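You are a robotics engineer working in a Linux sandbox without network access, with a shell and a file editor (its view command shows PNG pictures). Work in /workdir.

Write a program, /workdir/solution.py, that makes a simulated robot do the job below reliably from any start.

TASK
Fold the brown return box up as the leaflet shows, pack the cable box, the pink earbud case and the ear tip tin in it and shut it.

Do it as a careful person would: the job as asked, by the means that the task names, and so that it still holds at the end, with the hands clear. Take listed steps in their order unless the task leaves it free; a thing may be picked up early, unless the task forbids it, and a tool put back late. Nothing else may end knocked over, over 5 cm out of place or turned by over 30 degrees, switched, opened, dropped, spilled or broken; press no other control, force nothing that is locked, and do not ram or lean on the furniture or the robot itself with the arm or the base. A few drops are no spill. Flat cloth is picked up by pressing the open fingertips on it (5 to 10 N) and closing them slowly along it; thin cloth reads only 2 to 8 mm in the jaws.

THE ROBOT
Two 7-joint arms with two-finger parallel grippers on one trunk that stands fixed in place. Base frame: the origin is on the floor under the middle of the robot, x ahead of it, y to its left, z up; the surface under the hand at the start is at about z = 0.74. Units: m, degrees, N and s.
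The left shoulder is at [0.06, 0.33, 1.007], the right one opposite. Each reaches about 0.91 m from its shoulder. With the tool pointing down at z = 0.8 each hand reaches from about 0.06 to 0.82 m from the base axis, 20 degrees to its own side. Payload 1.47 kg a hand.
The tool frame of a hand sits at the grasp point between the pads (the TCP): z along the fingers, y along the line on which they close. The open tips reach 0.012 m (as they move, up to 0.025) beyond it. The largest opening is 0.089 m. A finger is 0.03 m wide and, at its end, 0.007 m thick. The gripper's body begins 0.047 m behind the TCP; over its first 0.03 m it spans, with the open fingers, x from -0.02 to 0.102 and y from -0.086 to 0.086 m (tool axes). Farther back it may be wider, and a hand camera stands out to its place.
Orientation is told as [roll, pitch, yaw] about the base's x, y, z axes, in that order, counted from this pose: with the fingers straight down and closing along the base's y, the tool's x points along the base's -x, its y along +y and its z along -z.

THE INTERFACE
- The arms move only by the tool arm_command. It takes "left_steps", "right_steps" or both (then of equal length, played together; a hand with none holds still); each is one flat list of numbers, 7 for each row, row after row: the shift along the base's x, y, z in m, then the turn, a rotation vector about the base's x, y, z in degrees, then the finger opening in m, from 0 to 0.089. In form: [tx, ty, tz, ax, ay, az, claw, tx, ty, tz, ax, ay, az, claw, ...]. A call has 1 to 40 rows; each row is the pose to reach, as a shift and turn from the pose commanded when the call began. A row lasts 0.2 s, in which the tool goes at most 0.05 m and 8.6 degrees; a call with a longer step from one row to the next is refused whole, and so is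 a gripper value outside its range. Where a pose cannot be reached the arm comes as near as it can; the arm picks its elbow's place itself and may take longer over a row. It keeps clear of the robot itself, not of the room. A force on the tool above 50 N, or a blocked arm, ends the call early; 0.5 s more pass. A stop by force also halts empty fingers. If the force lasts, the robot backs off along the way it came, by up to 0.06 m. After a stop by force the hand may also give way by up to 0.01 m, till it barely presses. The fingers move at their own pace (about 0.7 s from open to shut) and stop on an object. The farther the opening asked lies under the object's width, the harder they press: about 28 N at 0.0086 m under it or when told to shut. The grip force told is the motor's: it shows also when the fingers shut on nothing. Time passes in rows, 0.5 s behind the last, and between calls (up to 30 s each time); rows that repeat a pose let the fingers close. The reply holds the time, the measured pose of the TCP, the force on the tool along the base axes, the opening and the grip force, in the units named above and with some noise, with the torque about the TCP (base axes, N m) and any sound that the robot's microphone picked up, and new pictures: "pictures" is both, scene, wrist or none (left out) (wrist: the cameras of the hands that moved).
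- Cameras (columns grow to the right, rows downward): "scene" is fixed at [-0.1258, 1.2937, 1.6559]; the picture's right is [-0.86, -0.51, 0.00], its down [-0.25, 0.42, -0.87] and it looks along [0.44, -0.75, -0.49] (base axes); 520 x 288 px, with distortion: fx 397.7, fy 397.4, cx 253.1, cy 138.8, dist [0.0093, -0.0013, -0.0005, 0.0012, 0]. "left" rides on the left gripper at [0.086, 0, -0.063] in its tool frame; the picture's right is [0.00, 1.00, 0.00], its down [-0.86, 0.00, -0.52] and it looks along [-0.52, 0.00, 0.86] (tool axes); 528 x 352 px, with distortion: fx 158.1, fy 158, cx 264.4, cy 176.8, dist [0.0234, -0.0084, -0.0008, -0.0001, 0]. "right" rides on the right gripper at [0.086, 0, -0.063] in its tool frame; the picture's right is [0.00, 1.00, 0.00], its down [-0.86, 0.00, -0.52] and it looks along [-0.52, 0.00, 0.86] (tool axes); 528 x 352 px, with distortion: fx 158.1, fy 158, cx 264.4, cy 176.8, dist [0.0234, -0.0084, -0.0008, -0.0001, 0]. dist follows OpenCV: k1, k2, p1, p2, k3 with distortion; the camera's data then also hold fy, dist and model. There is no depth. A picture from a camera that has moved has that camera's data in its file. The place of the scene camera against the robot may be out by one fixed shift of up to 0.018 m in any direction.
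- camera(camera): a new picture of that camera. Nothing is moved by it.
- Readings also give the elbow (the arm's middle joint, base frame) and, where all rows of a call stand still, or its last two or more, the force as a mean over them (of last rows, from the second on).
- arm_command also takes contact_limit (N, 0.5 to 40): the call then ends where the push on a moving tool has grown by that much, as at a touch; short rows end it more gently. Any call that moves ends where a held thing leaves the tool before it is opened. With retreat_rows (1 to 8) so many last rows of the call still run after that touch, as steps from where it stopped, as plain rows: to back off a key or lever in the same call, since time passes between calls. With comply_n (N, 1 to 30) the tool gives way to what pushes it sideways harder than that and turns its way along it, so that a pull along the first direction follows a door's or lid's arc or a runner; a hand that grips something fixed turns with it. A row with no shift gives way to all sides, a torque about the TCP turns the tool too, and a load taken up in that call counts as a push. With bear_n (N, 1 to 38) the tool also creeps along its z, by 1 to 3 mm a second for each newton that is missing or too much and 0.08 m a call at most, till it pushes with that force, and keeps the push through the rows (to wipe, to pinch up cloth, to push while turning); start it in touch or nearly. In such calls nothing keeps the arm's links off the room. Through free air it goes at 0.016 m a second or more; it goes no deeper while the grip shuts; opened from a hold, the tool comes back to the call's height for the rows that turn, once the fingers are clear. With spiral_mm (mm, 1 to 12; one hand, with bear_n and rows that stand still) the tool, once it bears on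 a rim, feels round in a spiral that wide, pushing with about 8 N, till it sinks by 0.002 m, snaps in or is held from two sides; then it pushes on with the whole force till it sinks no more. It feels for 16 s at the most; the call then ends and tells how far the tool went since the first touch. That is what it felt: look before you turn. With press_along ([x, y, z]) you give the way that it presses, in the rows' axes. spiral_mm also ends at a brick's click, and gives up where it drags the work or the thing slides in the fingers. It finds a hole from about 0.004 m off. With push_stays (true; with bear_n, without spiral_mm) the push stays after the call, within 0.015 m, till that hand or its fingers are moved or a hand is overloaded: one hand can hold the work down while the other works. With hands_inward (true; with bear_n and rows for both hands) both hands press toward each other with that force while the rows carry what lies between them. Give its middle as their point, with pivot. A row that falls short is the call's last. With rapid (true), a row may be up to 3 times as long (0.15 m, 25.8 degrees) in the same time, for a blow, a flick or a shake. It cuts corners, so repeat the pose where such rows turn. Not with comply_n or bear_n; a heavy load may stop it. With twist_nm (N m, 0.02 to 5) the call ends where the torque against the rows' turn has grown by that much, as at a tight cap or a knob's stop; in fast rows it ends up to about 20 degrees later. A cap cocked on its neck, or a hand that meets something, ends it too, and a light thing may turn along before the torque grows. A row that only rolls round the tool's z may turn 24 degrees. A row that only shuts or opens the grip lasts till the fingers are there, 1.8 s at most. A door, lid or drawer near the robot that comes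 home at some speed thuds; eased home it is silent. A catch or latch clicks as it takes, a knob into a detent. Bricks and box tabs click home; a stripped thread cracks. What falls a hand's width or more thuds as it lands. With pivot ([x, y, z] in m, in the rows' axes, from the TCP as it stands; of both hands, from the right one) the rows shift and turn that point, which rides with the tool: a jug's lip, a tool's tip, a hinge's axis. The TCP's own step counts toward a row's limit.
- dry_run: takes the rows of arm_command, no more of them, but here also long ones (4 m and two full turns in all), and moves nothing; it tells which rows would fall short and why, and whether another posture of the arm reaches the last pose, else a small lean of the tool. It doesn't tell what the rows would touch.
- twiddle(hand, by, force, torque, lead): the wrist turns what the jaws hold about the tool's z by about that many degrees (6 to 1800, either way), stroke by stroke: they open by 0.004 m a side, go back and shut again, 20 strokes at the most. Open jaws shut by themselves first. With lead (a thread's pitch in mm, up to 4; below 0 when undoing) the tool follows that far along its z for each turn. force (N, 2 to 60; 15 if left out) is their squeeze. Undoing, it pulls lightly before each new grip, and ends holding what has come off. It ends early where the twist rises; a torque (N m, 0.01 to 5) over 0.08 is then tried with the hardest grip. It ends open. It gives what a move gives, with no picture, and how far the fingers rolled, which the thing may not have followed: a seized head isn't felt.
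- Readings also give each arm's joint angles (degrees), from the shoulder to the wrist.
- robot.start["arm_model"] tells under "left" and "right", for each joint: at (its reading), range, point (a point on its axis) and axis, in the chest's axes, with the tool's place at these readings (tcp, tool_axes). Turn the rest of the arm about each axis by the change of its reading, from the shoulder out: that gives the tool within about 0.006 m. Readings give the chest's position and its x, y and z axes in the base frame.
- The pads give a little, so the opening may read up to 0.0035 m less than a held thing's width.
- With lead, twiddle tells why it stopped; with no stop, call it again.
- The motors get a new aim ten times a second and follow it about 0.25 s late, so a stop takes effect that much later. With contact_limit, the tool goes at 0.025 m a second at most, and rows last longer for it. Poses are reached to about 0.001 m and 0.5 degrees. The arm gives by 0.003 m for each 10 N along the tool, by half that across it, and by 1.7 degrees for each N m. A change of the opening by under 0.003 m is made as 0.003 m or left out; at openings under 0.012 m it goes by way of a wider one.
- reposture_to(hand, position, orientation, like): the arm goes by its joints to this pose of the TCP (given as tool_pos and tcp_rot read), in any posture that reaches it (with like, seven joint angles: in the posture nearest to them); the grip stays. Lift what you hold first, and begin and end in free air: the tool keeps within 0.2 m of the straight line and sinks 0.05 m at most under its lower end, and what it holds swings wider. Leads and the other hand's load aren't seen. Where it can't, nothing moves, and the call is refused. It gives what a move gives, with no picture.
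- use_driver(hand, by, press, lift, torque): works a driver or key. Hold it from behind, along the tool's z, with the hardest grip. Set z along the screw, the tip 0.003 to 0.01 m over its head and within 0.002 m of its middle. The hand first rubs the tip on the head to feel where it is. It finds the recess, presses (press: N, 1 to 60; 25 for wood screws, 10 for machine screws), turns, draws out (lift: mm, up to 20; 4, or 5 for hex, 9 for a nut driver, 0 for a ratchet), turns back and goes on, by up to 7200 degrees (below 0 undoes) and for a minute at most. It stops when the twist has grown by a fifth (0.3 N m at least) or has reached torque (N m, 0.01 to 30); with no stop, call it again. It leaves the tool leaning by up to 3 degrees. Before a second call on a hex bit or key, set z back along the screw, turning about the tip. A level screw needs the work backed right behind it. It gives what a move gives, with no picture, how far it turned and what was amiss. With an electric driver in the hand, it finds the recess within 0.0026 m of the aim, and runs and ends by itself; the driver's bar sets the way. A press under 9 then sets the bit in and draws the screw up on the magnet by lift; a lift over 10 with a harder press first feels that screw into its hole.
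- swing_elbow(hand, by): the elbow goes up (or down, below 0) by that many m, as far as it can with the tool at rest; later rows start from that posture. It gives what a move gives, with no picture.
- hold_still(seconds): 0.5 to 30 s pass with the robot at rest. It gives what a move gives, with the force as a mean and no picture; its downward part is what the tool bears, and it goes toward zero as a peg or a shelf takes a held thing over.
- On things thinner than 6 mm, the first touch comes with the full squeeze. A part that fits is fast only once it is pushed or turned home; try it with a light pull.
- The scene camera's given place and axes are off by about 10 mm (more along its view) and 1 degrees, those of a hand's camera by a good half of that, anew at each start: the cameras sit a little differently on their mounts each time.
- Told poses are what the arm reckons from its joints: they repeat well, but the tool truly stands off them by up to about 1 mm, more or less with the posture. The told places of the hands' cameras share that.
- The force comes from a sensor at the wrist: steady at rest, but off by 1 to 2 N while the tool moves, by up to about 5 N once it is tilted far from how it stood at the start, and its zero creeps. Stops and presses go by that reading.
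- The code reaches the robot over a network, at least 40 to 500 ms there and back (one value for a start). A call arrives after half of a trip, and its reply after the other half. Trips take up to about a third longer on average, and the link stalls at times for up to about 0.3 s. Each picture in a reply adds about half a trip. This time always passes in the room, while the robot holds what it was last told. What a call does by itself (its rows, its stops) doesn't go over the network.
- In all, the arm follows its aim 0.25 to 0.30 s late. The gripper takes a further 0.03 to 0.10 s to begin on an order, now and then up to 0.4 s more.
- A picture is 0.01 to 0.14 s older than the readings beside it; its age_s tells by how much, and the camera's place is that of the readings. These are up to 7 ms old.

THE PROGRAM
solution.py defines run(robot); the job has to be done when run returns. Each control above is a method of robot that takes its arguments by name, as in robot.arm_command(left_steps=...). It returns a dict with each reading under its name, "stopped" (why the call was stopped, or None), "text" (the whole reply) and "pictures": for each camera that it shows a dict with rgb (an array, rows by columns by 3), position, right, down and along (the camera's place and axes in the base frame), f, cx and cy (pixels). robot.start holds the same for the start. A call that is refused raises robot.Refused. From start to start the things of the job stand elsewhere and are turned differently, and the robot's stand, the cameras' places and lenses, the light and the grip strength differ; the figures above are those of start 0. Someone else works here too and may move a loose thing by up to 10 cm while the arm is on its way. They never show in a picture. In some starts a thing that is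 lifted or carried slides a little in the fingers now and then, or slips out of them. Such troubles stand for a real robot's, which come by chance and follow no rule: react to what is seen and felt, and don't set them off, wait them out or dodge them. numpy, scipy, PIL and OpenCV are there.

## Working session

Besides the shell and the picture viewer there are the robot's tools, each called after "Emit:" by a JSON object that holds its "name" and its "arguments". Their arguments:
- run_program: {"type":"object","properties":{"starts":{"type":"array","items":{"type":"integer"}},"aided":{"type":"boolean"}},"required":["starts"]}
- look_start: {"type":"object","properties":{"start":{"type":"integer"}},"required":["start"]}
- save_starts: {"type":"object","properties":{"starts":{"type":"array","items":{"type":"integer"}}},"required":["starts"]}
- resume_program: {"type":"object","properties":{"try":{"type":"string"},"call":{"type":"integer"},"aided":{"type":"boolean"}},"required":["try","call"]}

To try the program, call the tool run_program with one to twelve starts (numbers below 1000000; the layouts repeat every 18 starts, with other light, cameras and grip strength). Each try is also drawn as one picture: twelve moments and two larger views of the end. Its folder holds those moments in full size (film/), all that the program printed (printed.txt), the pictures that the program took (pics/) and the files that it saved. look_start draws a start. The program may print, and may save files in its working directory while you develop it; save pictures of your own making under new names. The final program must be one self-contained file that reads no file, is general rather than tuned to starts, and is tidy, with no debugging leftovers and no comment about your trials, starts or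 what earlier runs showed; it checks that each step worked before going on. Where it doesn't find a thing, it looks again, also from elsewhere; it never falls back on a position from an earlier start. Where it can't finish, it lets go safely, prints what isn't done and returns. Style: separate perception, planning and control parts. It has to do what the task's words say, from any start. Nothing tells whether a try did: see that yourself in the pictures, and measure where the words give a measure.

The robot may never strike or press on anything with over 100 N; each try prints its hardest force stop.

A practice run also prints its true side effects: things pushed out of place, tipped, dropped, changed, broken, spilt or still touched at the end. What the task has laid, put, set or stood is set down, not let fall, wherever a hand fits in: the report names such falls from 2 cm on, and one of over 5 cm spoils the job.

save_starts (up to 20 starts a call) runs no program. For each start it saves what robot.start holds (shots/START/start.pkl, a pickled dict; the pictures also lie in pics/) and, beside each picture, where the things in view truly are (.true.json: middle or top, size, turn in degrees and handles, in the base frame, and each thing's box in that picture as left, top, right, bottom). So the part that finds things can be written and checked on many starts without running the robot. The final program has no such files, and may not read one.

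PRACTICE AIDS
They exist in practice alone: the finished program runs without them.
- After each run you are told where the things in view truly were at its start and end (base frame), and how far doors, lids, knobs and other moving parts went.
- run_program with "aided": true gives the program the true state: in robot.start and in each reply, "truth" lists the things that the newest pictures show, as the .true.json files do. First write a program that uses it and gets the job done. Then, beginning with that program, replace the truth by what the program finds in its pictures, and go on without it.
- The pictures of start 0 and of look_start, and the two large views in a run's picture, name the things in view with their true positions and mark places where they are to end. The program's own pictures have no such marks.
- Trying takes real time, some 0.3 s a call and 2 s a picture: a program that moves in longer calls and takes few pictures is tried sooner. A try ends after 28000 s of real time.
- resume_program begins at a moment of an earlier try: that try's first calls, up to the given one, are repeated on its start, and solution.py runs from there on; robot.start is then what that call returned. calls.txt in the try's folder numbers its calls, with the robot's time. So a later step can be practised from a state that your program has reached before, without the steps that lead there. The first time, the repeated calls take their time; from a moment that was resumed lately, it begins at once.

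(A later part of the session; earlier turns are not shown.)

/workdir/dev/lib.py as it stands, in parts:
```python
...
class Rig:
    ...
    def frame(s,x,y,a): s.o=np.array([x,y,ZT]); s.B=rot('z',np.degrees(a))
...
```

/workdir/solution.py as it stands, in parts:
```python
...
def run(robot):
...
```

View /workdir/v/grip.png

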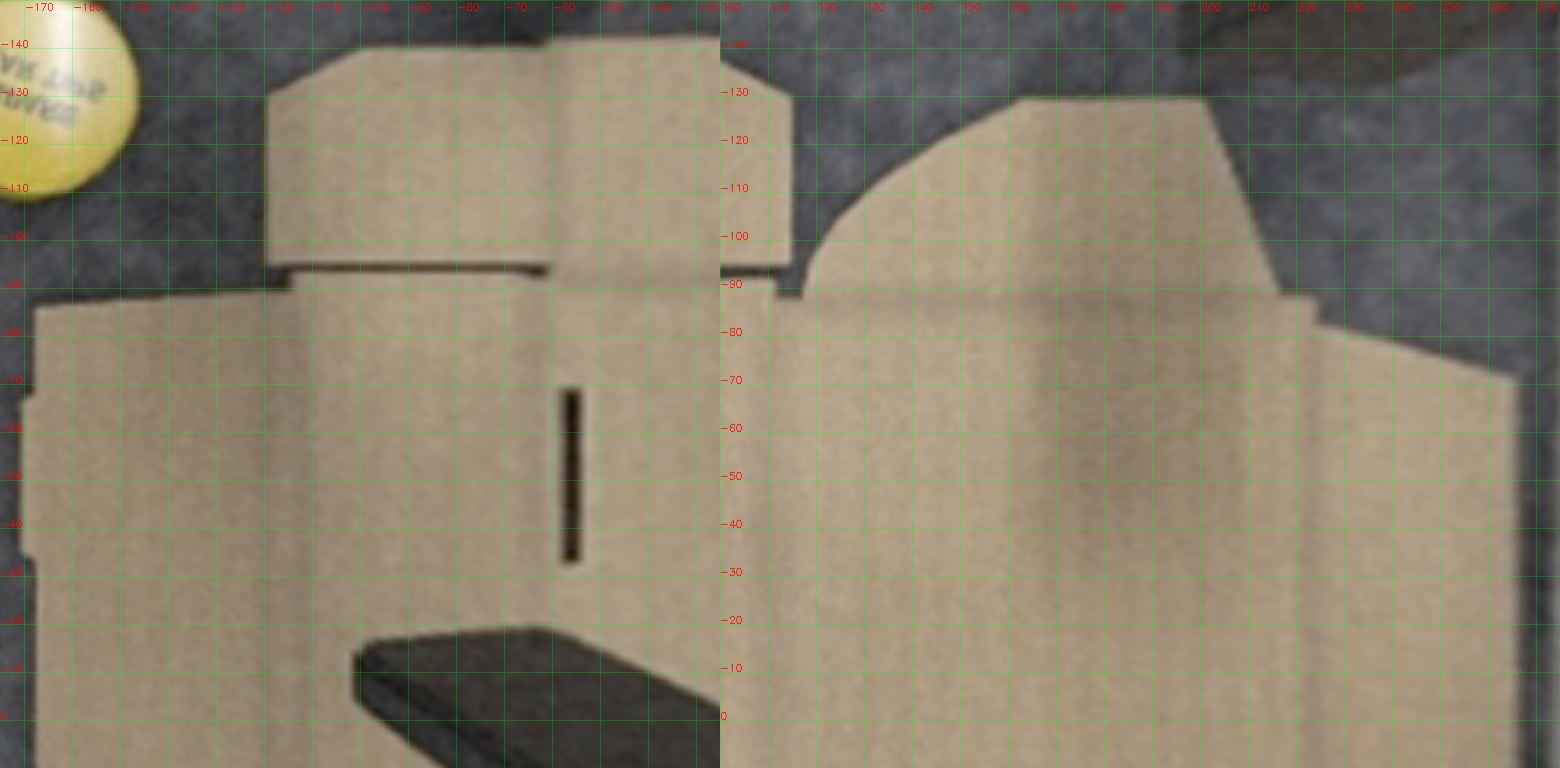

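```bash
cd /workdir
cat > dev/sim.py <<'E'
"""My own practice model of box + two free-floating compliant grippers, from measurements."""
import numpy as np, mujoco, cv2, copy
from scipy.spatial import ConvexHull
from scipy.spatial.transform import Rotation as Rot
R0=np.diag([-1.,1,-1]); T=3.0
def mir(p): return [(u,-v) for u,v in p]
def sym(p): return p+mir(p)
EAR=[(58.3,94.7),(116.6,94.7),(116.6,129.7),(96.8,139.7),(58.3,139.7)]; FEAR=[(-u,v) for u,v in EAR]
WING=[(119.3,86.9),(120.9,94.8),(127,103.8),(135.9,112),(148.7,120.5),(166,129.3),(203.3,129.4),(219.8,86.9)]
SIDE=[(-58.3,91.5),(58.3,91.5),(58.3,141.7),(-58.3,141.7)]
PARTS=[ # name,parent,pivot,axis,length,polys
('left side',None,(0,91.5),(1,0,0),117,[SIDE]),('right side',None,(0,-91.5),(-1,0,0),117,[mir(SIDE)]),
('left front ear','left side',(-58.3,117),(0,1,0),45,[FEAR]),('right front ear','right side',(-58.3,-117),(0,1,0),45,[mir(FEAR)]),
('left back ear','left side',(58.3,117),(0,-1,0),45,[EAR]),('right back ear','right side',(58.3,-117),(0,-1,0),45,[mir(EAR)]),
('front wall',None,(-61.5,0),(0,1,0),183,[sym([(-61.5,93),(-111.5,93)])]),
('wall top','front wall',(-111.5,0),(0,1,0),178,[sym([(-111.5,89),(-118.4,88.7)])]),
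('inner wall','wall top',(-118.4,0),(0,1,0),178,[sym([(-118.4,88.7),(-164.8,86)])]),
('back wall',None,(61.6,0),(0,-1,0),183,[sym([(61.6,91.5),(111.6,91.5)])]),
('lid','back wall',(111.6,0),(0,-1,0),174,[sym([(111.6,86.9),(224.6,86.9)])]),
('left lid wing','lid',(168.5,86.9),(1,0,0),100,[WING]),('right lid wing','lid',(168.5,-86.9),(-1,0,0),100,[mir(WING)]),
('lid flap','lid',(224.6,0),(0,-1,0),165,[sym([(224.6,82.5),(267.8,71.3)])])]
def f(v): return ' '.join(f'{x:.6g}' for x in np.ravel(v))
class Refused(Exception): pass
class Sim:
    Refused=Refused
    def __init__(s,box=(0.467,-0.02,0),mu=0.5,muf=1.0,setf=0.52,hands=None,dt=0.002):
        meshes=[]; s.setf=setf
        def geom(pts,attr):
            meshes.append(np.array(pts,float)/1000); return f'<geom type="mesh" mesh="m{len(meshes)-1}" {attr}/>'
        card=f'density="160" friction="{mu} .005 .0001" rgba=".72 .58 .4 1"'
        def prism(poly,o): return [(u-o[0],v-o[1],z) for u,v in poly for z in (-T/2,T/2)]
        def body(name,o):
            x=''
            for n,par,pv,ax,L,polys in PARTS:
                if par!=name: continue
                x+=f'<body name="{n}" pos="{f([(pv[0]-o[0])/1000,(pv[1]-o[1])/1000,0])}"><joint name="{n}" axis="{f(ax)}" range="-100 176" damping="{L*4e-5}" armature="{L*2e-7}" solreflimit="0.005 1"/>'
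                x+=''.join(geom(prism(p,pv),card) for p in polys)+body(n,pv)+'</body>'
            return x
        bx=f'<body name="box" pos="{box[0]} {box[1]} 0.7415" euler="0 0 {box[2]}"><freejoint/>'+geom(prism(sym([(-61.5,91.5),(61.6,91.5)]),(0,0)),card)+body(None,(0,0))+'</body>'
        hx='';eq='';act='';mo=''
        hands=hands or {'left':(0.45,0.17,1.0),'right':(0.45,-0.2,1.0)}
        for k,h in enumerate(('left','right')):
            col=f'contype="{2<<k}" conaffinity="{1+(4>>k)}" mass="0.01"'
            wh=col+(' rgba=".75 .8 1 1"' if k==0 else ' rgba="1 .8 .8 1"')+f' friction="{mu} .005 .0001"'; bl=col+f' rgba=".25 .25 .27 1" friction="{muf} .005 .0001"'
            def boxp(x,y,z): return [(a,b,c) for a in x for b in y for c in z]
            circ=lambda r,z:[(r*np.cos(a),r*np.sin(a),z) for a in np.arange(12)*np.pi/6]
            g=geom(boxp((-18,26),(-50,50),(-45,))+boxp((-25,28),(-49,49),(-90,))+circ(39,-150)+boxp((-20,20),(-45,45),(-140,)),wh)
            g+=geom(circ(38,-150)+circ(42,-290),wh)+geom(boxp((-56,-30),(-17,17),(-115,-80)),bl)
            Rc=Rot.from_euler('y',-31,degrees=True).as_matrix()
            g+=geom([np.array([86,0,-63])+Rc@p for p in np.array(boxp((-12.5,12.5),(-12.5,12.5),(-21,1)))],bl)+geom(boxp((25,),(-5,5),(-135,-122))+boxp((92,),(-5,5),(-88,-76)),bl)
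            for sg,n in ((1,'a'),(-1,'b')):
                pr=lambda P,w:[(x,sg*y,z) for y,z in P for x in (-w,w)]
                g+=f'<body pos="0 {sg*.035} -.0909"><joint name="{h}{n}" axis="{sg} 0 0" range="0 49.5" armature="0.002" damping="0.05"/>'
                g+=geom(pr([(-3,-5),(48,14),(51,21),(42,25),(-3,6)],6),bl)+geom(pr([(51,21),(41,20),(29,42),(40,47)],6),bl)
                g+=f'<body pos="0 {sg*.035465} .042039"><joint name="{h}{n}f" axis="{-sg} 0 0" armature="0.002"/>'
                g+=geom(pr([(-26,61),(-19.7,61),(-13.5,48),(-13.5,22),(-26,22)],15),bl+f' name="{h}{n}pad"')+geom(pr([(-26,22),(-13.5,22),(6,3),(2,-6),(-21,11)],12),bl)+'</body></body>'
                eq+=f'<joint joint1="{h}{n}f" joint2="{h}{n}" solref="0.004 1" solimp=".99 .999 .001"/>'
            eq+=f'<joint joint1="{h}b" joint2="{h}a" solref="0.004 1" solimp=".99 .999 .001"/>'
            hx+=f'<body name="{h}" pos="{f(hands[h])}" quat="0 0 1 0" gravcomp="1"><joint type="free" name="{h}"/><inertial pos="0 0 -.12" mass="2" diaginertia=".02 .02 .02"/><site name="{h}" pos="0 0 -.12"/>{g}</body>'.replace('<body pos','<body gravcomp="1" pos')
            mo+=f'<body name="{h}m" mocap="true" pos="{f(hands[h])}" quat="0 0 1 0"><site name="{h}m" pos="0 0 -.12"/></body>'
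            for i,(kp,kv) in enumerate(((6666,200),(6666,200),(3333,150),(33.7,1.4),(33.7,1.4),(33.7,1.4))):
                act+=f'<position site="{h}" refsite="{h}m" gear="{f(np.eye(6)[i])}" kp="{kp}" kv="{kv}"/>'
            act+=f'<position name="{h}" joint="{h}a" kp="36" kv="0.5" forcerange="-3 3"/>'
        xml=f'''<mujoco><compiler angle="degree" autolimits="true" boundmass="1e-4" boundinertia="1e-8"/><option timestep="{dt}" integrator="implicitfast" cone="elliptic" impratio="10"/>
        <default><geom solref="0.005 1" solimp=".98 .995 .001"/></default>
        <asset>{''.join(f'<mesh name="m{i}" vertex="{f(m)}"/>' for i,m in enumerate(meshes))}</asset>
        <worldbody><geom name="table" type="plane" size="2 2 .1" pos="0 0 .74" friction="{mu} .005 .0001" conaffinity="7"/>{bx}{hx}{mo}</worldbody>
        <equality>{eq}<joint name="l0" joint1="inner wall" polycoef="1.5708 0 0 0 0" active="false"/><joint name="l1" joint1="wall top" polycoef="1.5708 0 0 0 0" active="false"/><joint name="l2" joint1="front wall" polycoef="1.5708 0 0 0 0" active="false"/></equality><actuator>{act}</actuator></mujoco>'''
        s.m=m=mujoco.MjModel.from_xml_string(xml); s.d=mujoco.MjData(m)
        s.j=np.array([m.joint(p[0]).id for p in PARTS]); s.qa=m.jnt_qposadr[s.j]; s.L=np.array([p[4] for p in PARTS])/117
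        s.S=dict(peak=np.zeros(14),rest=np.zeros(14),cmd={h:(np.array(hands[h],float),R0.copy()) for h in hands},aim={h:(np.array(hands[h],float),R0.copy()) for h in hands},w={h:0.089 for h in hands},wa={h:0.089 for h in hands},stay={})
        s.faces=[]
        for gi in range(m.ngeom):
            if m.geom_type[gi]!=mujoco.mjtGeom.mjGEOM_MESH: continue
            a=m.mesh_vertadr[m.geom_dataid[gi]]; V=m.mesh_vert[a:a+m.mesh_vertnum[m.geom_dataid[gi]]].astype(float); H=ConvexHull(V)
            F={}
            for sx,e in zip(H.simplices,H.equations): F.setdefault(tuple(np.round(e[:3],2)+0.0),[e[:3],set()])[1].update(sx)
            s.faces+=[(gi,n,V[list(ix)]) for n,ix in F.values()]
        s.frames=[]; s.log=[]; s.peakF=0; s.hits=set()
        s.crease(); mujoco.mj_forward(m,s.d); s.start=s.reply(True)
    def save(s): return (copy.copy(s.d),copy.deepcopy(s.S))
    def load(s,st): s.d=copy.copy(st[0]); s.S=copy.deepcopy(st[1]); s.crease(); s.start=s.reply(True)
    def crease(s):
        q=np.degrees(s.d.qpos[s.qa]); S=s.S; S['peak']=pk=np.maximum(S['peak'],abs(q))
        k=np.interp(pk,[0,14,25,50,76],[.57,.57,.65,.24,.15]); fr=np.interp(pk,[0,14,25,36],[0,0,.85*s.setf,s.setf])
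        r=S['rest']; r[:]=np.where((q>14)&(fr*q>r),fr*q,np.where((q<-14)&(fr*q<r),fr*q,r))
        s.m.jnt_stiffness[s.j]=k*s.L; s.m.qpos_spring[s.qa]=np.radians(r)
        if q[6]>84 and q[6]+q[7]+q[8]>264 and not s.d.eq_active[-1]: s.d.eq_active[-3:]=1; s.click=True
    def pose(s,h): b=s.d.body(h); return b.xpos.copy(),b.xmat.reshape(3,3).copy()
    def opening(s,h): q=s.d.joint(h+'a').qpos[0]; return 2*(0.035+0.055*np.sin(np.radians(40.15)-q)-0.026)
    def force(s,h): i=0 if h=='left' else 7; return -(s.S['aim'][h][1]@s.d.actuator_force[i:i+3])
    def contact(s,h):
        F=np.zeros(3); c6=np.zeros(6); root=s.m.body(h).id
        for i,c in enumerate(s.d.contact):
            r=s.m.body_rootid[s.m.geom_bodyid[c.geom]]
            if root in r:
                mujoco.mj_contactForce(s.m,s.d,i,c6); F+=(1 if r[1]==root else -1)*(c.frame.reshape(3,3).T@c6[:3])
                me=c.geom[1] if r[1]==root else c.geom[0]; ot=c.geom[0] if r[1]==root else c.geom[1]
                if c6[0]>0.3 and 'pad' not in s.m.geom(me).name: s.hits.add(f"{h[0]}:g{me-s.m.body(h).geomadr[0]}~{s.m.body(s.m.geom_bodyid[ot]).name or 'finger'}")
        return F
    def tick(s):
        S=s.S
        for k,h in enumerate(('left','right')):
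            p,R=S['aim'][h]; pc,Rc=S['cmd'][h]; a=0.12
            S['aim'][h]=p,R=p+(pc-p)*a,Rot.from_rotvec(Rot.from_matrix(Rc@R.T).as_rotvec()*a).as_matrix()@R
            s.d.mocap_pos[k]=p; s.d.mocap_quat[k]=Rot.from_matrix(R).as_quat(scalar_first=True)
            S['wa'][h]+=np.clip(S['w'][h]-S['wa'][h],-0.0025,0.0025); w=S['wa'][h]-(0.003 if S['wa'][h]<=0.0005 else 0)
            s.d.ctrl[7*k+6]=np.radians(40.15)-np.arcsin((w/2+0.026-0.035)/0.055)
        s.crease(); mujoco.mj_step(s.m,s.d,int(round(0.02/s.m.opt.timestep)))
    def arm_command(s,left_steps=None,right_steps=None,pictures=None,contact_limit=None,bear_n=None,push_stays=False,press_along=None,**kw):
        rows={h:np.reshape(r,(-1,7)) for h,r in (('left',left_steps),('right',right_steps)) if r is not None}
        S=s.S; base=dict(S['cmd']); stop=None; F0={h:s.contact(h) for h in rows}; off={h:np.zeros(3) for h in rows}; s.click=False
        for h in ('left','right'):
            if h in rows: S['stay'].pop(h,None)
            elif h not in S['stay'] and np.linalg.norm(s.contact(h))>4: p,R=s.pose(h); S['cmd'][h]=(0.3*S['cmd'][h][0]+0.7*p,R)
        prev={h:np.r_[np.zeros(6),S['w'][h]] for h in rows}
        for i in range(len(next(iter(rows.values())))):
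            n=10
            if contact_limit: n=max(10,int(max(np.linalg.norm(rows[h][i,:3]-prev[h][:3]) for h in rows)/0.025/0.02))
            for t in range(1,n+1):
                for h in rows:
                    x=prev[h]+(rows[h][i]-prev[h])*t/n; R=Rot.from_rotvec(x[3:6],degrees=True).as_matrix()@base[h][1]
                    if bear_n:
                        dr=np.array(press_along,float) if press_along is not None else R[:,2]; dr=dr/np.linalg.norm(dr)
                        off[h]+=dr*np.clip((bear_n+s.contact(h)@dr)*0.001,-0.016,0.016)*0.02
                    S['cmd'][h]=(base[h][0]+x[:3]+off[h],R); S['w'][h]=rows[h][i,6]
                s.tick()
                if t%5==0 or contact_limit:
                    for h in ('left','right'):
                        F=s.contact(h); s.peakF=max(s.peakF,np.linalg.norm(F))
                        if np.linalg.norm(F)>50: stop='force passed its limit'
                        if h in rows and contact_limit and np.linalg.norm(F-F0[h])>contact_limit: stop='changed by as much as was asked'
                if stop: break
            s.log.append({h:S['cmd'][h] for h in S['cmd']})
            if stop:
                for h in rows: S['cmd'][h]=s.pose(h)
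                break
            prev={h:rows[h][i] for h in rows}
        for t in range(25): s.tick()
        if push_stays:
            for h in rows: S['stay'][h]=bear_n
        return s.reply(pictures,stop)
    def hold_still(s,seconds):
        for t in range(int(min(seconds,2)/0.02)): s.tick()
        return s.reply(None)
    def camera(s,camera): return s.reply(True)
    def reposture_to(s,hand,position,orientation,like=None):
        p0,Ra=s.S['cmd'][hand]; R=Rot.from_euler('xyz',orientation,degrees=True).as_matrix()@R0; rv=Rot.from_matrix(R@Ra.T).as_rotvec()
        for t in np.arange(1,101)/100: s.S['cmd'][hand]=(p0+(np.array(position)-p0)*t,Rot.from_rotvec(rv*t).as_matrix()@Ra); s.tick()
        return s.hold_still(0.6)
    def reply(s,pics,stop=None):
        r={'stopped':stop,'text':'click' if getattr(s,'click',False) else '','time_s':s.d.time,'pictures':{'x':None} if pics else {}}; s.click=False
        for h in ('left','right'):
            p,R=s.pose(h); F=s.contact(h).tolist()
            r.update({h+'_tool_pos':p.tolist(),h+'_tcp_rot':Rot.from_matrix(R@R0).as_euler('xyz',degrees=True).tolist(),h+'_force':F,h+'_mean force':F,h+'_opening':max(0,s.opening(h)),h+'_joint angles':[0]*7})
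        b=s.d.body('box'); Rb=b.xmat.reshape(3,3)
        r['truth']=[{'name':'brown return box','centre':b.xpos.tolist(),'yaw':np.degrees(np.arctan2(Rb[1,0],Rb[0,0]))-90,'tilt':round(np.degrees(np.arccos(min(1,Rb[2,2]))))}]+[{'name':'brown return box '+p[0],'now':np.degrees(s.d.qpos[a]),'pivot':s.d.body(p[0]).xpos.tolist()} for p,a in zip(PARTS,s.qa)]
        return r
    def draw(s,az,el,c,W=330,H=280,sc=1000):
        a,e=np.radians([az,el]); fw=-np.array([np.cos(e)*np.cos(a),np.cos(e)*np.sin(a),np.sin(e)]); rt=np.array([-np.sin(a),np.cos(a),0]); M=np.array([rt,np.cross(fw,rt),fw])
        im=np.full((H,W,3),235,np.uint8); zb=np.full((H,W),9.); X,Y=np.meshgrid((np.arange(W)-W/2)/sc,(np.arange(H)-H/2)/sc); ids=np.zeros((H,W),np.int32)
        for fi,(gi,n,V) in enumerate(s.faces):
            R=M@s.d.geom_xmat[gi].reshape(3,3); nn=R@n
            if nn[2]>-0.02: continue
            Q=V@R.T+M@(s.d.geom_xpos[gi]-c); px=Q[:,:2]*sc+[W/2,H/2]
            x0,y0=np.maximum(np.floor(px.min(0)),0).astype(int); x1,y1=np.minimum(np.ceil(px.max(0))+1,[W,H]).astype(int)
            if x1<=x0 or y1<=y0: continue
            mk=np.zeros((y1-y0,x1-x0),np.uint8); cv2.fillConvexPoly(mk,cv2.convexHull(((px-[x0,y0])*16).astype(np.int32)),1,shift=4)
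            sl=np.s_[y0:y1,x0:x1]; z=np.clip((nn@Q[0]-nn[0]*X[sl]-nn[1]*Y[sl])/nn[2],Q[:,2].min(),Q[:,2].max()); ok=(mk>0)&(z<zb[sl])
            zb[sl][ok]=z[ok]; ids[sl][ok]=gi+1; im[sl][ok]=np.clip(s.m.geom_rgba[gi,2::-1]*255*(0.65+0.4*abs(nn@[0.4,-0.6,-0.7])),0,255)
        ed=(ids!=np.roll(ids,1,0))|(ids!=np.roll(ids,1,1)); im[ed]=im[ed]//2
        return im
    def snap(s,tag,views):
        ims=[s.draw(*v) for v in views]; im=np.vstack(ims); cv2.putText(im,tag,(3,13),0,0.45,(0,0,255),1); s.frames.append(im)
    def film(s,path,cols=5):
        F=s.frames+[np.full_like(s.frames[0],255)]*(-len(s.frames)%cols); cv2.imwrite(path,np.vstack([np.hstack(F[i:i+cols]) for i in range(0,len(F),cols)])); s.frames=[]
E
cat > dev/t1.py <<'E'
import sys,time; sys.path.insert(0,'/workdir/dev')
from lib import *; from sim import Sim
sys.path.insert(0,'/workdir/runs/011_start6'); import solution
S=Sim(); t=time.time(); solution.run(S); print(time.time()-t,S.d.time,S.hits)
c=np.array([0.467,0.02,0.82]); S.snap('a',[(180,10,c)]); S.snap('b',[(130,35,c)]); S.snap('c',[(90,5,c)]); S.film('/workdir/v/f.png',3)
E
python3 dev/t1.py
```

```text
#3 press: R err[0.0, 0.1, -2.1] F[-0.0, -7.3, 24.6] w0.0 
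0.4217800988639002
#5 in: L err[0.0, 5.1, 0.7] F[0.1, 9.0, 2.6] w89.1 
#6 4: L err[-0.0, 5.0, -0.2] F[0.1, 8.2, -0.4] w89.0 LS=4 | box [0, 0, 1] yaw -0 tilt 0
#7 8: L err[-0.0, 4.9, -0.2] F[0.1, 8.1, -0.6] w89.0 LS=7 | box [0, 0, 1] yaw -0 tilt 0
#8 12: L err[-0.0, 4.9, -0.3] F[0.1, 8.1, -0.7] w89.0 LS=10 | box [0, 0, 1] yaw -0 tilt 0
#9 16: L err[-0.0, 4.8, -0.3] F[0.1, 8.0, -0.8] w89.0 LS=13 | box [0, 0, 1] yaw -0 tilt 0
#10 22: L err[-0.0, 4.9, -0.2] F[0.1, 8.0, -0.6] w89.0 LS=18 | box [0, 0, 1] yaw -0 tilt 0
#11 30: L err[0.0, -0.1, -0.0] F[0.0, 0.0, 0.0] w88.9 LS=11 | box [0, 0, 1] yaw -0 tilt 0
[ 0.05146898 -2.37163431 22.25862237] [ 2.17760223e-02 -6.56613995e+01  2.56764323e+01]
#12 50: L err[-0.0, -0.0, -0.0] F[0.0, 0.0, 0.0] w88.9 LS=11 | box [0, 0, 1] yaw -0 tilt 0
#13 rel: L err[0.0, 0.0, 0.0] F[0.1, 0.1, 0.1] w88.9 LS=10 | box [0, 0, 1] yaw -0 tilt 0
#14 90: L err[-0.0, 0.0, -0.0] F[0.0, 0.0, 0.0] w88.9 LS=11 | box [0, 0, 1] yaw -0 tilt 0
#15 rel: L err[0.0, -0.1, 0.0] F[-0.0, -0.1, 0.1] w88.9 LS=10 | box [0, 0, 1] yaw -0 tilt 0
#17 5s: LS=10 | box [0, 0, 1] yaw -0 tilt 0
#18 110: L err[0.0, 0.0, -0.0] F[0.0, 0.0, 0.0] w88.9 LS=11 | box [0, 0, 1] yaw -0 tilt 0
#19 rel: L err[0.0, -0.0, -0.0] F[0.0, 0.0, 0.0] w88.9 LS=11 | box [0, 0, 1] yaw -0 tilt 0
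#20 135: L err[0.0, 0.0, -0.0] F[0.0, 0.0, 0.0] w88.9 LS=11 | box [0, 0, 1] yaw -0 tilt 0
#21 rel: L err[0.0, -0.0, -0.0] F[0.0, 0.0, 0.0] w88.9 LS=11 | box [0, 0, 1] yaw -0 tilt 0
#23 20s: LS=11 | box [0, 0, 1] yaw -0 tilt 0
14.389824628829956 56.66000000002328 set()
```

View /workdir/v/f.png

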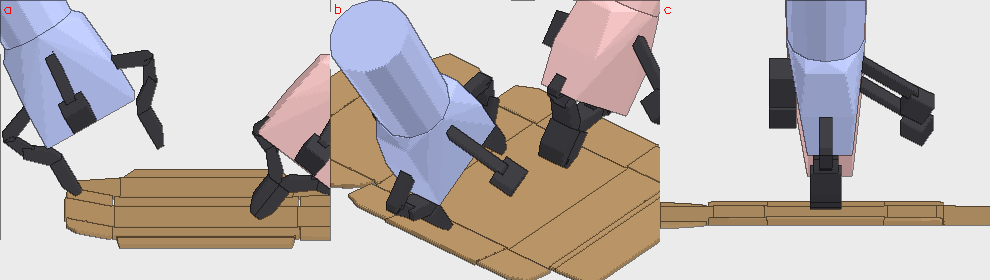

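```bash
cd /workdir; ls -la . dev runs; cat dev/lib.py
```

```text
.:
total 40
drwxr-xr-x  8 agent agent 4096 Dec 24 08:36 .
drwxr-xr-x 22 root  root  4096 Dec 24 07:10 ..
drwxr-xr-x  3 agent agent 4096 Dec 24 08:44 dev
drwxr-xr-x  2 agent agent 4096 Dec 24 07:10 pics
drwxr-xr-x 14 agent agent 4096 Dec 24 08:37 runs
drwxr-xr-x 20 agent agent 4096 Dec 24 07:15 shots
-rw-r--r--  1 agent agent 1574 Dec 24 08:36 solution.py
drwxr-xr-x  3 agent agent 4096 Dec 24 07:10 start0
drwxr-xr-x  2 agent agent 4096 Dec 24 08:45 v

dev:
total 60
drwxr-xr-x 3 agent agent  4096 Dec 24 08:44 .
drwxr-xr-x 8 agent agent  4096 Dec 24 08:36 ..
drwxr-xr-x 2 agent agent  4096 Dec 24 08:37 __pycache__
-rw-r--r-- 1 agent agent  1386 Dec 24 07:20 geo0.py
-rw-r--r-- 1 agent agent  2346 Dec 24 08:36 kin.py
-rw-r--r-- 1 agent agent  8168 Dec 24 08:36 lib.py
-rw-r--r-- 1 agent agent  3523 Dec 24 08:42 outline_fit.py
-rw-r--r-- 1 agent agent  1269 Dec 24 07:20 poses.json
-rw-r--r-- 1 agent agent 14495 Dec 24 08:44 sim.py
-rw-r--r-- 1 agent agent   367 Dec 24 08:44 t1.py
-rw-r--r-- 1 agent agent  1189 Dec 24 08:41 vis.py

runs:
total 56
drwxr-xr-x 14 agent agent 4096 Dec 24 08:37 .
drwxr-xr-x  8 agent agent 4096 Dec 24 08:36 ..
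drwxr-xr-x  4 agent agent 4096 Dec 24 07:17 002_start8
drwxr-xr-x  4 agent agent 4096 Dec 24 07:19 003_start8
drwxr-xr-x  4 agent agent 4096 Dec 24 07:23 004_start6
drwxr-xr-x  4 agent agent 4096 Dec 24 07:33 005_start6
drwxr-xr-x  4 agent agent 4096 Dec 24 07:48 006_start6
drwxr-xr-x  4 agent agent 4096 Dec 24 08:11 007_start6
drwxr-xr-x  4 agent agent 4096 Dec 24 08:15 008_start6
drwxr-xr-x  4 agent agent 4096 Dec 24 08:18 009_start6
drwxr-xr-x  4 agent agent 4096 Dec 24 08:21 010_start6
drwxr-xr-x  4 agent agent 4096 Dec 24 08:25 011_start6
drwxr-xr-x  4 agent agent 4096 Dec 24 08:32 012_start6
drwxr-xr-x  4 agent agent 4096 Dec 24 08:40 013_start6
import numpy as np, cv2, json
from scipy.spatial.transform import Rotation as Rot
R0=np.diag([-1.,1,-1])
HANDS=('left','right')
ZT=0.74
def rpy2R(r): return Rot.from_euler('xyz',r,degrees=True).as_matrix()@R0
def R2rpy(R): return Rot.from_matrix(R@R0).as_euler('xyz',degrees=True)
def rot(ax,deg):
    ax={'u':[1,0,0],'v':[0,1,0],'z':[0,0,1]}[ax] if isinstance(ax,str) else ax
    ax=np.array(ax,float); return Rot.from_rotvec(ax/np.linalg.norm(ax)*deg,degrees=True).as_matrix()
def ext(w):
    "mm"
    s=(w/2+26.0-35)/55
    return 12+55*np.sqrt(1-s*s)-42.04
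SHORT={'left side':'LS','right side':'RS','left front ear':'LF','right front ear':'RF','left back ear':'LB','right back ear':'RB','front wall':'FW','wall top':'WT','inner wall':'IW','back wall':'BW','lid':'LID','left lid wing':'LW','right lid wing':'RW','lid flap':'FL'}
class P:
    "pose in box frame: mm"
    def __init__(s,p,R,w): s.p=np.array(p,float); s.R=np.array(R); s.w=float(w)
    def __add__(s,d): return P(s.p+np.array(d),s.R,s.w)
    def open(s,w): return P(s.p,s.R,w)
    def turn(s,R,about): a=np.array(about,float); return P(a+R@(s.p-a),R@s.R,s.w)
def tip(p,R,w=0,x=0,y=0,z=0):
    "pose with the tool point (x,y,tip+z) at p"
    return P(np.array(p,float)-R@np.array([x,y,ext(w)+z]),R,w)
def ori(yaw=0,tu=0,tv=0):
    "yaw first, then lean: top of the tool leans toward +u by tu, toward +v by tv"
    return rot('v',tu)@rot('u',-tv)@rot('z',yaw)@R0
class Rig:
    def __init__(s,robot):
        s.robot=robot; s.last=robot.start; s.n=0
        s.cmd={}; 
        for h in HANDS: s.sync(h); 
        s.w={h:s.last[h+'_opening']*1000 for h in HANDS}
        s.o=np.array([0,0,ZT]); s.B=np.eye(3); s.truth={}
        s.note(robot.start)
    def sync(s,h): s.cmd[h]=(np.array(s.last[h+'_tool_pos']),rpy2R(s.last[h+'_tcp_rot']))
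    def frame(s,x,y,a): s.o=np.array([x,y,ZT]); s.B=rot('z',np.degrees(a))
    def note(s,r):
        s.last=r
        if r.get('truth') and r.get('pictures'):
            T=r['truth']; T=T['things'] if isinstance(T,dict) else T
            s.truth={t['name']:t for t in T}
    def true_frame(s):
        b=s.truth['brown return box']; a=np.radians(b['yaw']+90)
        ref={'back wall':(61.6,0),'front wall':(-61.6,0),'left side':(0,91.5),'right side':(0,-91.5)}
        A=[(0,0)];Bp=[b['centre'][:2]]
        for n,p in ref.items():
            t=s.truth.get('brown return box '+n)
            if t: A.append(p);Bp.append(t['pivot'][:2])
        A=np.array(A)/1000;Bp=np.array(Bp); c=Bp.mean(0)-rot('z',np.degrees(a))[:2,:2]@A.mean(0)
        if len(A)>=4:
            H=(A-A.mean(0)).T@(Bp-Bp.mean(0)); a=np.arctan2(H[0,1]-H[1,0],H[0,0]+H[1,1])
            c=Bp.mean(0)-rot('z',np.degrees(a))[:2,:2]@A.mean(0)
        return c[0],c[1],a
    def toB(s,p): return s.B.T@(np.array(p)-s.o)*1000
    def at(s,h): p,R=s.cmd[h]; return P(s.toB(p),s.B.T@R,s.w[h])
    def meas(s,h): return P(s.toB(s.last[h+'_tool_pos']),s.B.T@rpy2R(s.last[h+'_tcp_rot']),s.last[h+'_opening']*1000)
    def force(s,h): return s.B.T@np.array(s.last[h+'_force'])
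    def angles(s):
        out=' '.join(f"{v}={s.truth['brown return box '+k]['now']:.0f}" for k,v in SHORT.items() if 'brown return box '+k in s.truth and abs(s.truth['brown return box '+k]['now'])>0.6)
        b=s.truth.get('brown return box')
        if b: out+=f" | box {np.round(s.toB(b['centre'])).astype(int).tolist()} yaw {(b['yaw']+90-np.degrees(np.arctan2(s.B[1,0],s.B[0,0]))+180)%360-180:.0f} tilt {b['tilt']}"
        return out
    def look(s,tag='',cam='scene'):
        r=s.robot.camera(camera=cam); s.n+=1
        if r.get('truth'):
            T=r['truth']; T=T['things'] if isinstance(T,dict) else T
            s.truth={t['name']:t for t in T}
        if tag is not None: print(f'#{s.n} {tag}: {s.angles()}')
        return r
    def wait(s,t): s.n+=1; s.last=s.robot.hold_still(seconds=t)
    def go(s,left=None,right=None,step=30,deg=7,hold=0,tag=None,**kw):
        paths={h:([p] if isinstance(p,P) else list(p)) for h,p in (('left',left),('right',right)) if p is not None}
        m=max(len(p) for p in paths.values())
        for h in paths: paths[h]=[s.at(h)]+paths[h]+[paths[h][-1]]*(m-len(paths[h]))
        rows={h:[] for h in paths}
        for k in range(m):
            n=1
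            for h,p in paths.items():
                a,b=p[k],p[k+1]
                n=max(n,np.linalg.norm(b.p-a.p)/step,np.degrees(Rot.from_matrix(b.R@a.R.T).magnitude())/deg)
            n=int(np.ceil(n-1e-6))
            for h,p in paths.items():
                a,b=p[k],p[k+1]; rv=Rot.from_matrix(b.R@a.R.T).as_rotvec()
                for i in range(1,n+1):
                    rows[h].append(P(a.p+(b.p-a.p)*i/n,Rot.from_rotvec(rv*i/n).as_matrix()@a.R,a.w+(b.w-a.w)*i/n))
        for h in rows: rows[h]+=[rows[h][-1]]*hold
        N=len(next(iter(rows.values()))); i0=0; pics=kw.pop('pictures',None)
        while i0<N:
            i1=min(N,i0+40); args={}
            for h in rows:
                p0,Ra=s.cmd[h]
                for i in range(i0,i1):
                    if np.degrees(Rot.from_matrix(s.B@rows[h][i].R@Ra.T).magnitude())>170: i1=i;break
            for h in rows:
                p0,Ra=s.cmd[h]; fl=[]
                for q in rows[h][i0:i1]:
                    fl+=list(s.o+s.B@q.p/1000-p0)+list(Rot.from_matrix(s.B@q.R@Ra.T).as_rotvec(degrees=True))+[min(max(q.w,0),89)/1000]
                args[h+'_steps']=[float(x) for x in fl]
            if pics and i1==N: args['pictures']=pics
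            r=s.robot.arm_command(**args,**kw); s.n+=1; s.note(r)
            extra=[l for l in r['text'].split('\n') if l and not l.split(':')[0].replace(' ','_') in KNOWN and 'joints allow' not in l and 'mean force' not in l and 'still pressing' not in l and not l.startswith('truth')]
            bad=r['stopped'] or 'out of reach' in r['text']
            for h in rows:
                q=rows[h][i1-1]; s.cmd[h]=(s.o+s.B@q.p/1000,s.B@q.R); s.w[h]=q.w
                if bad or 'bear_n' in kw or 'comply_n' in kw: s.sync(h)
            if 'contact_limit' in kw: extra=[e for e in extra if 'as much as was asked' not in e]
            if extra or (r['stopped'] and 'contact_limit' not in kw): print(f'#{s.n} !!',[e[:170] for e in extra] or r['stopped'])
            if bad: break
            i0=i1
        if tag is not None:
            print(f'#{s.n} {tag}:',' '.join(f"{h[0].upper()} err{np.round(s.meas(h).p-rows[h][-1].p,1).tolist()} F{np.round(s.force(h),1).tolist()} w{s.meas(h).w:.1f}" for h in rows), s.angles() if pics else '')
        return not bad
    def repost(s,h,q,like=None):
        kw={'like':[float(x) for x in like]} if like is not None else {}
        r=s.robot.reposture_to(hand=h,position=[float(x) for x in s.o+s.B@q.p/1000],orientation=[float(x) for x in R2rpy(s.B@q.R)],**kw); s.n+=1
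        s.last=r; s.wait(0.5); s.sync(h)
        print(f'#{s.n} repost',h,r[h+'_joint angles'])
KNOWN={'time_s','chest_position','chest_axes'}|{h+'_'+k for h in HANDS for k in ('tool_pos','tcp_rot','force','torque','opening','grasp_force','joint_angles','elbow')}
import kin
def best_q(arm,hand,p,R,n=14,seed=0):
    rng=np.random.default_rng(seed); best=None; sg=1 if hand=='left' else -1
    mid=arm.lim.mean(1); half=(arm.lim[:,1]-arm.lim[:,0])/2
    def pull(q,P,A):
        x=(q-mid)/half; g=-x**5*2
        want=np.array([0,0.5*sg,1.0])
        g[:3]+=2.0*np.cross(A[:3],P[3]-P[:3])@want
        return g
    for i in range(n):
        q=np.radians([20,10,10,100,0,70,0])+rng.normal(size=7)*[.7,.3,.7,.2,.7,.3,1.6]
        q,e=arm.ik(p,R,np.clip(q,arm.lim[:,0],arm.lim[:,1]),pull)
        if e>1e-3: continue
        el=arm.fk(q)[2][3]; sc=min(arm.margin(q),30)/30+ (el[2]+0.5*sg*el[1])*3-0.002*abs(np.degrees(q[[0,2,4]])).sum()
        if best is None or sc>best[0]: best=(sc,q)
    return None if best is None else best[1]
ARMS=kin.arms()
def auto(s,h,q):
    j=best_q(ARMS[h],h,s.o+s.B@q.p/1000,s.B@q.R)
    s.repost(h,q,np.degrees(j))
    s.go(**{h:q},hold=1)
Rig.auto=auto
def shot(s,name,cam):
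    import pickle
    r=s.look(None,cam); pickle.dump((r['pictures'][cam],{k:v for k,v in s.last.items() if k not in('pictures','text')},s.truth),open(name+'.pkl','wb'))
Rig.shot=shot
```

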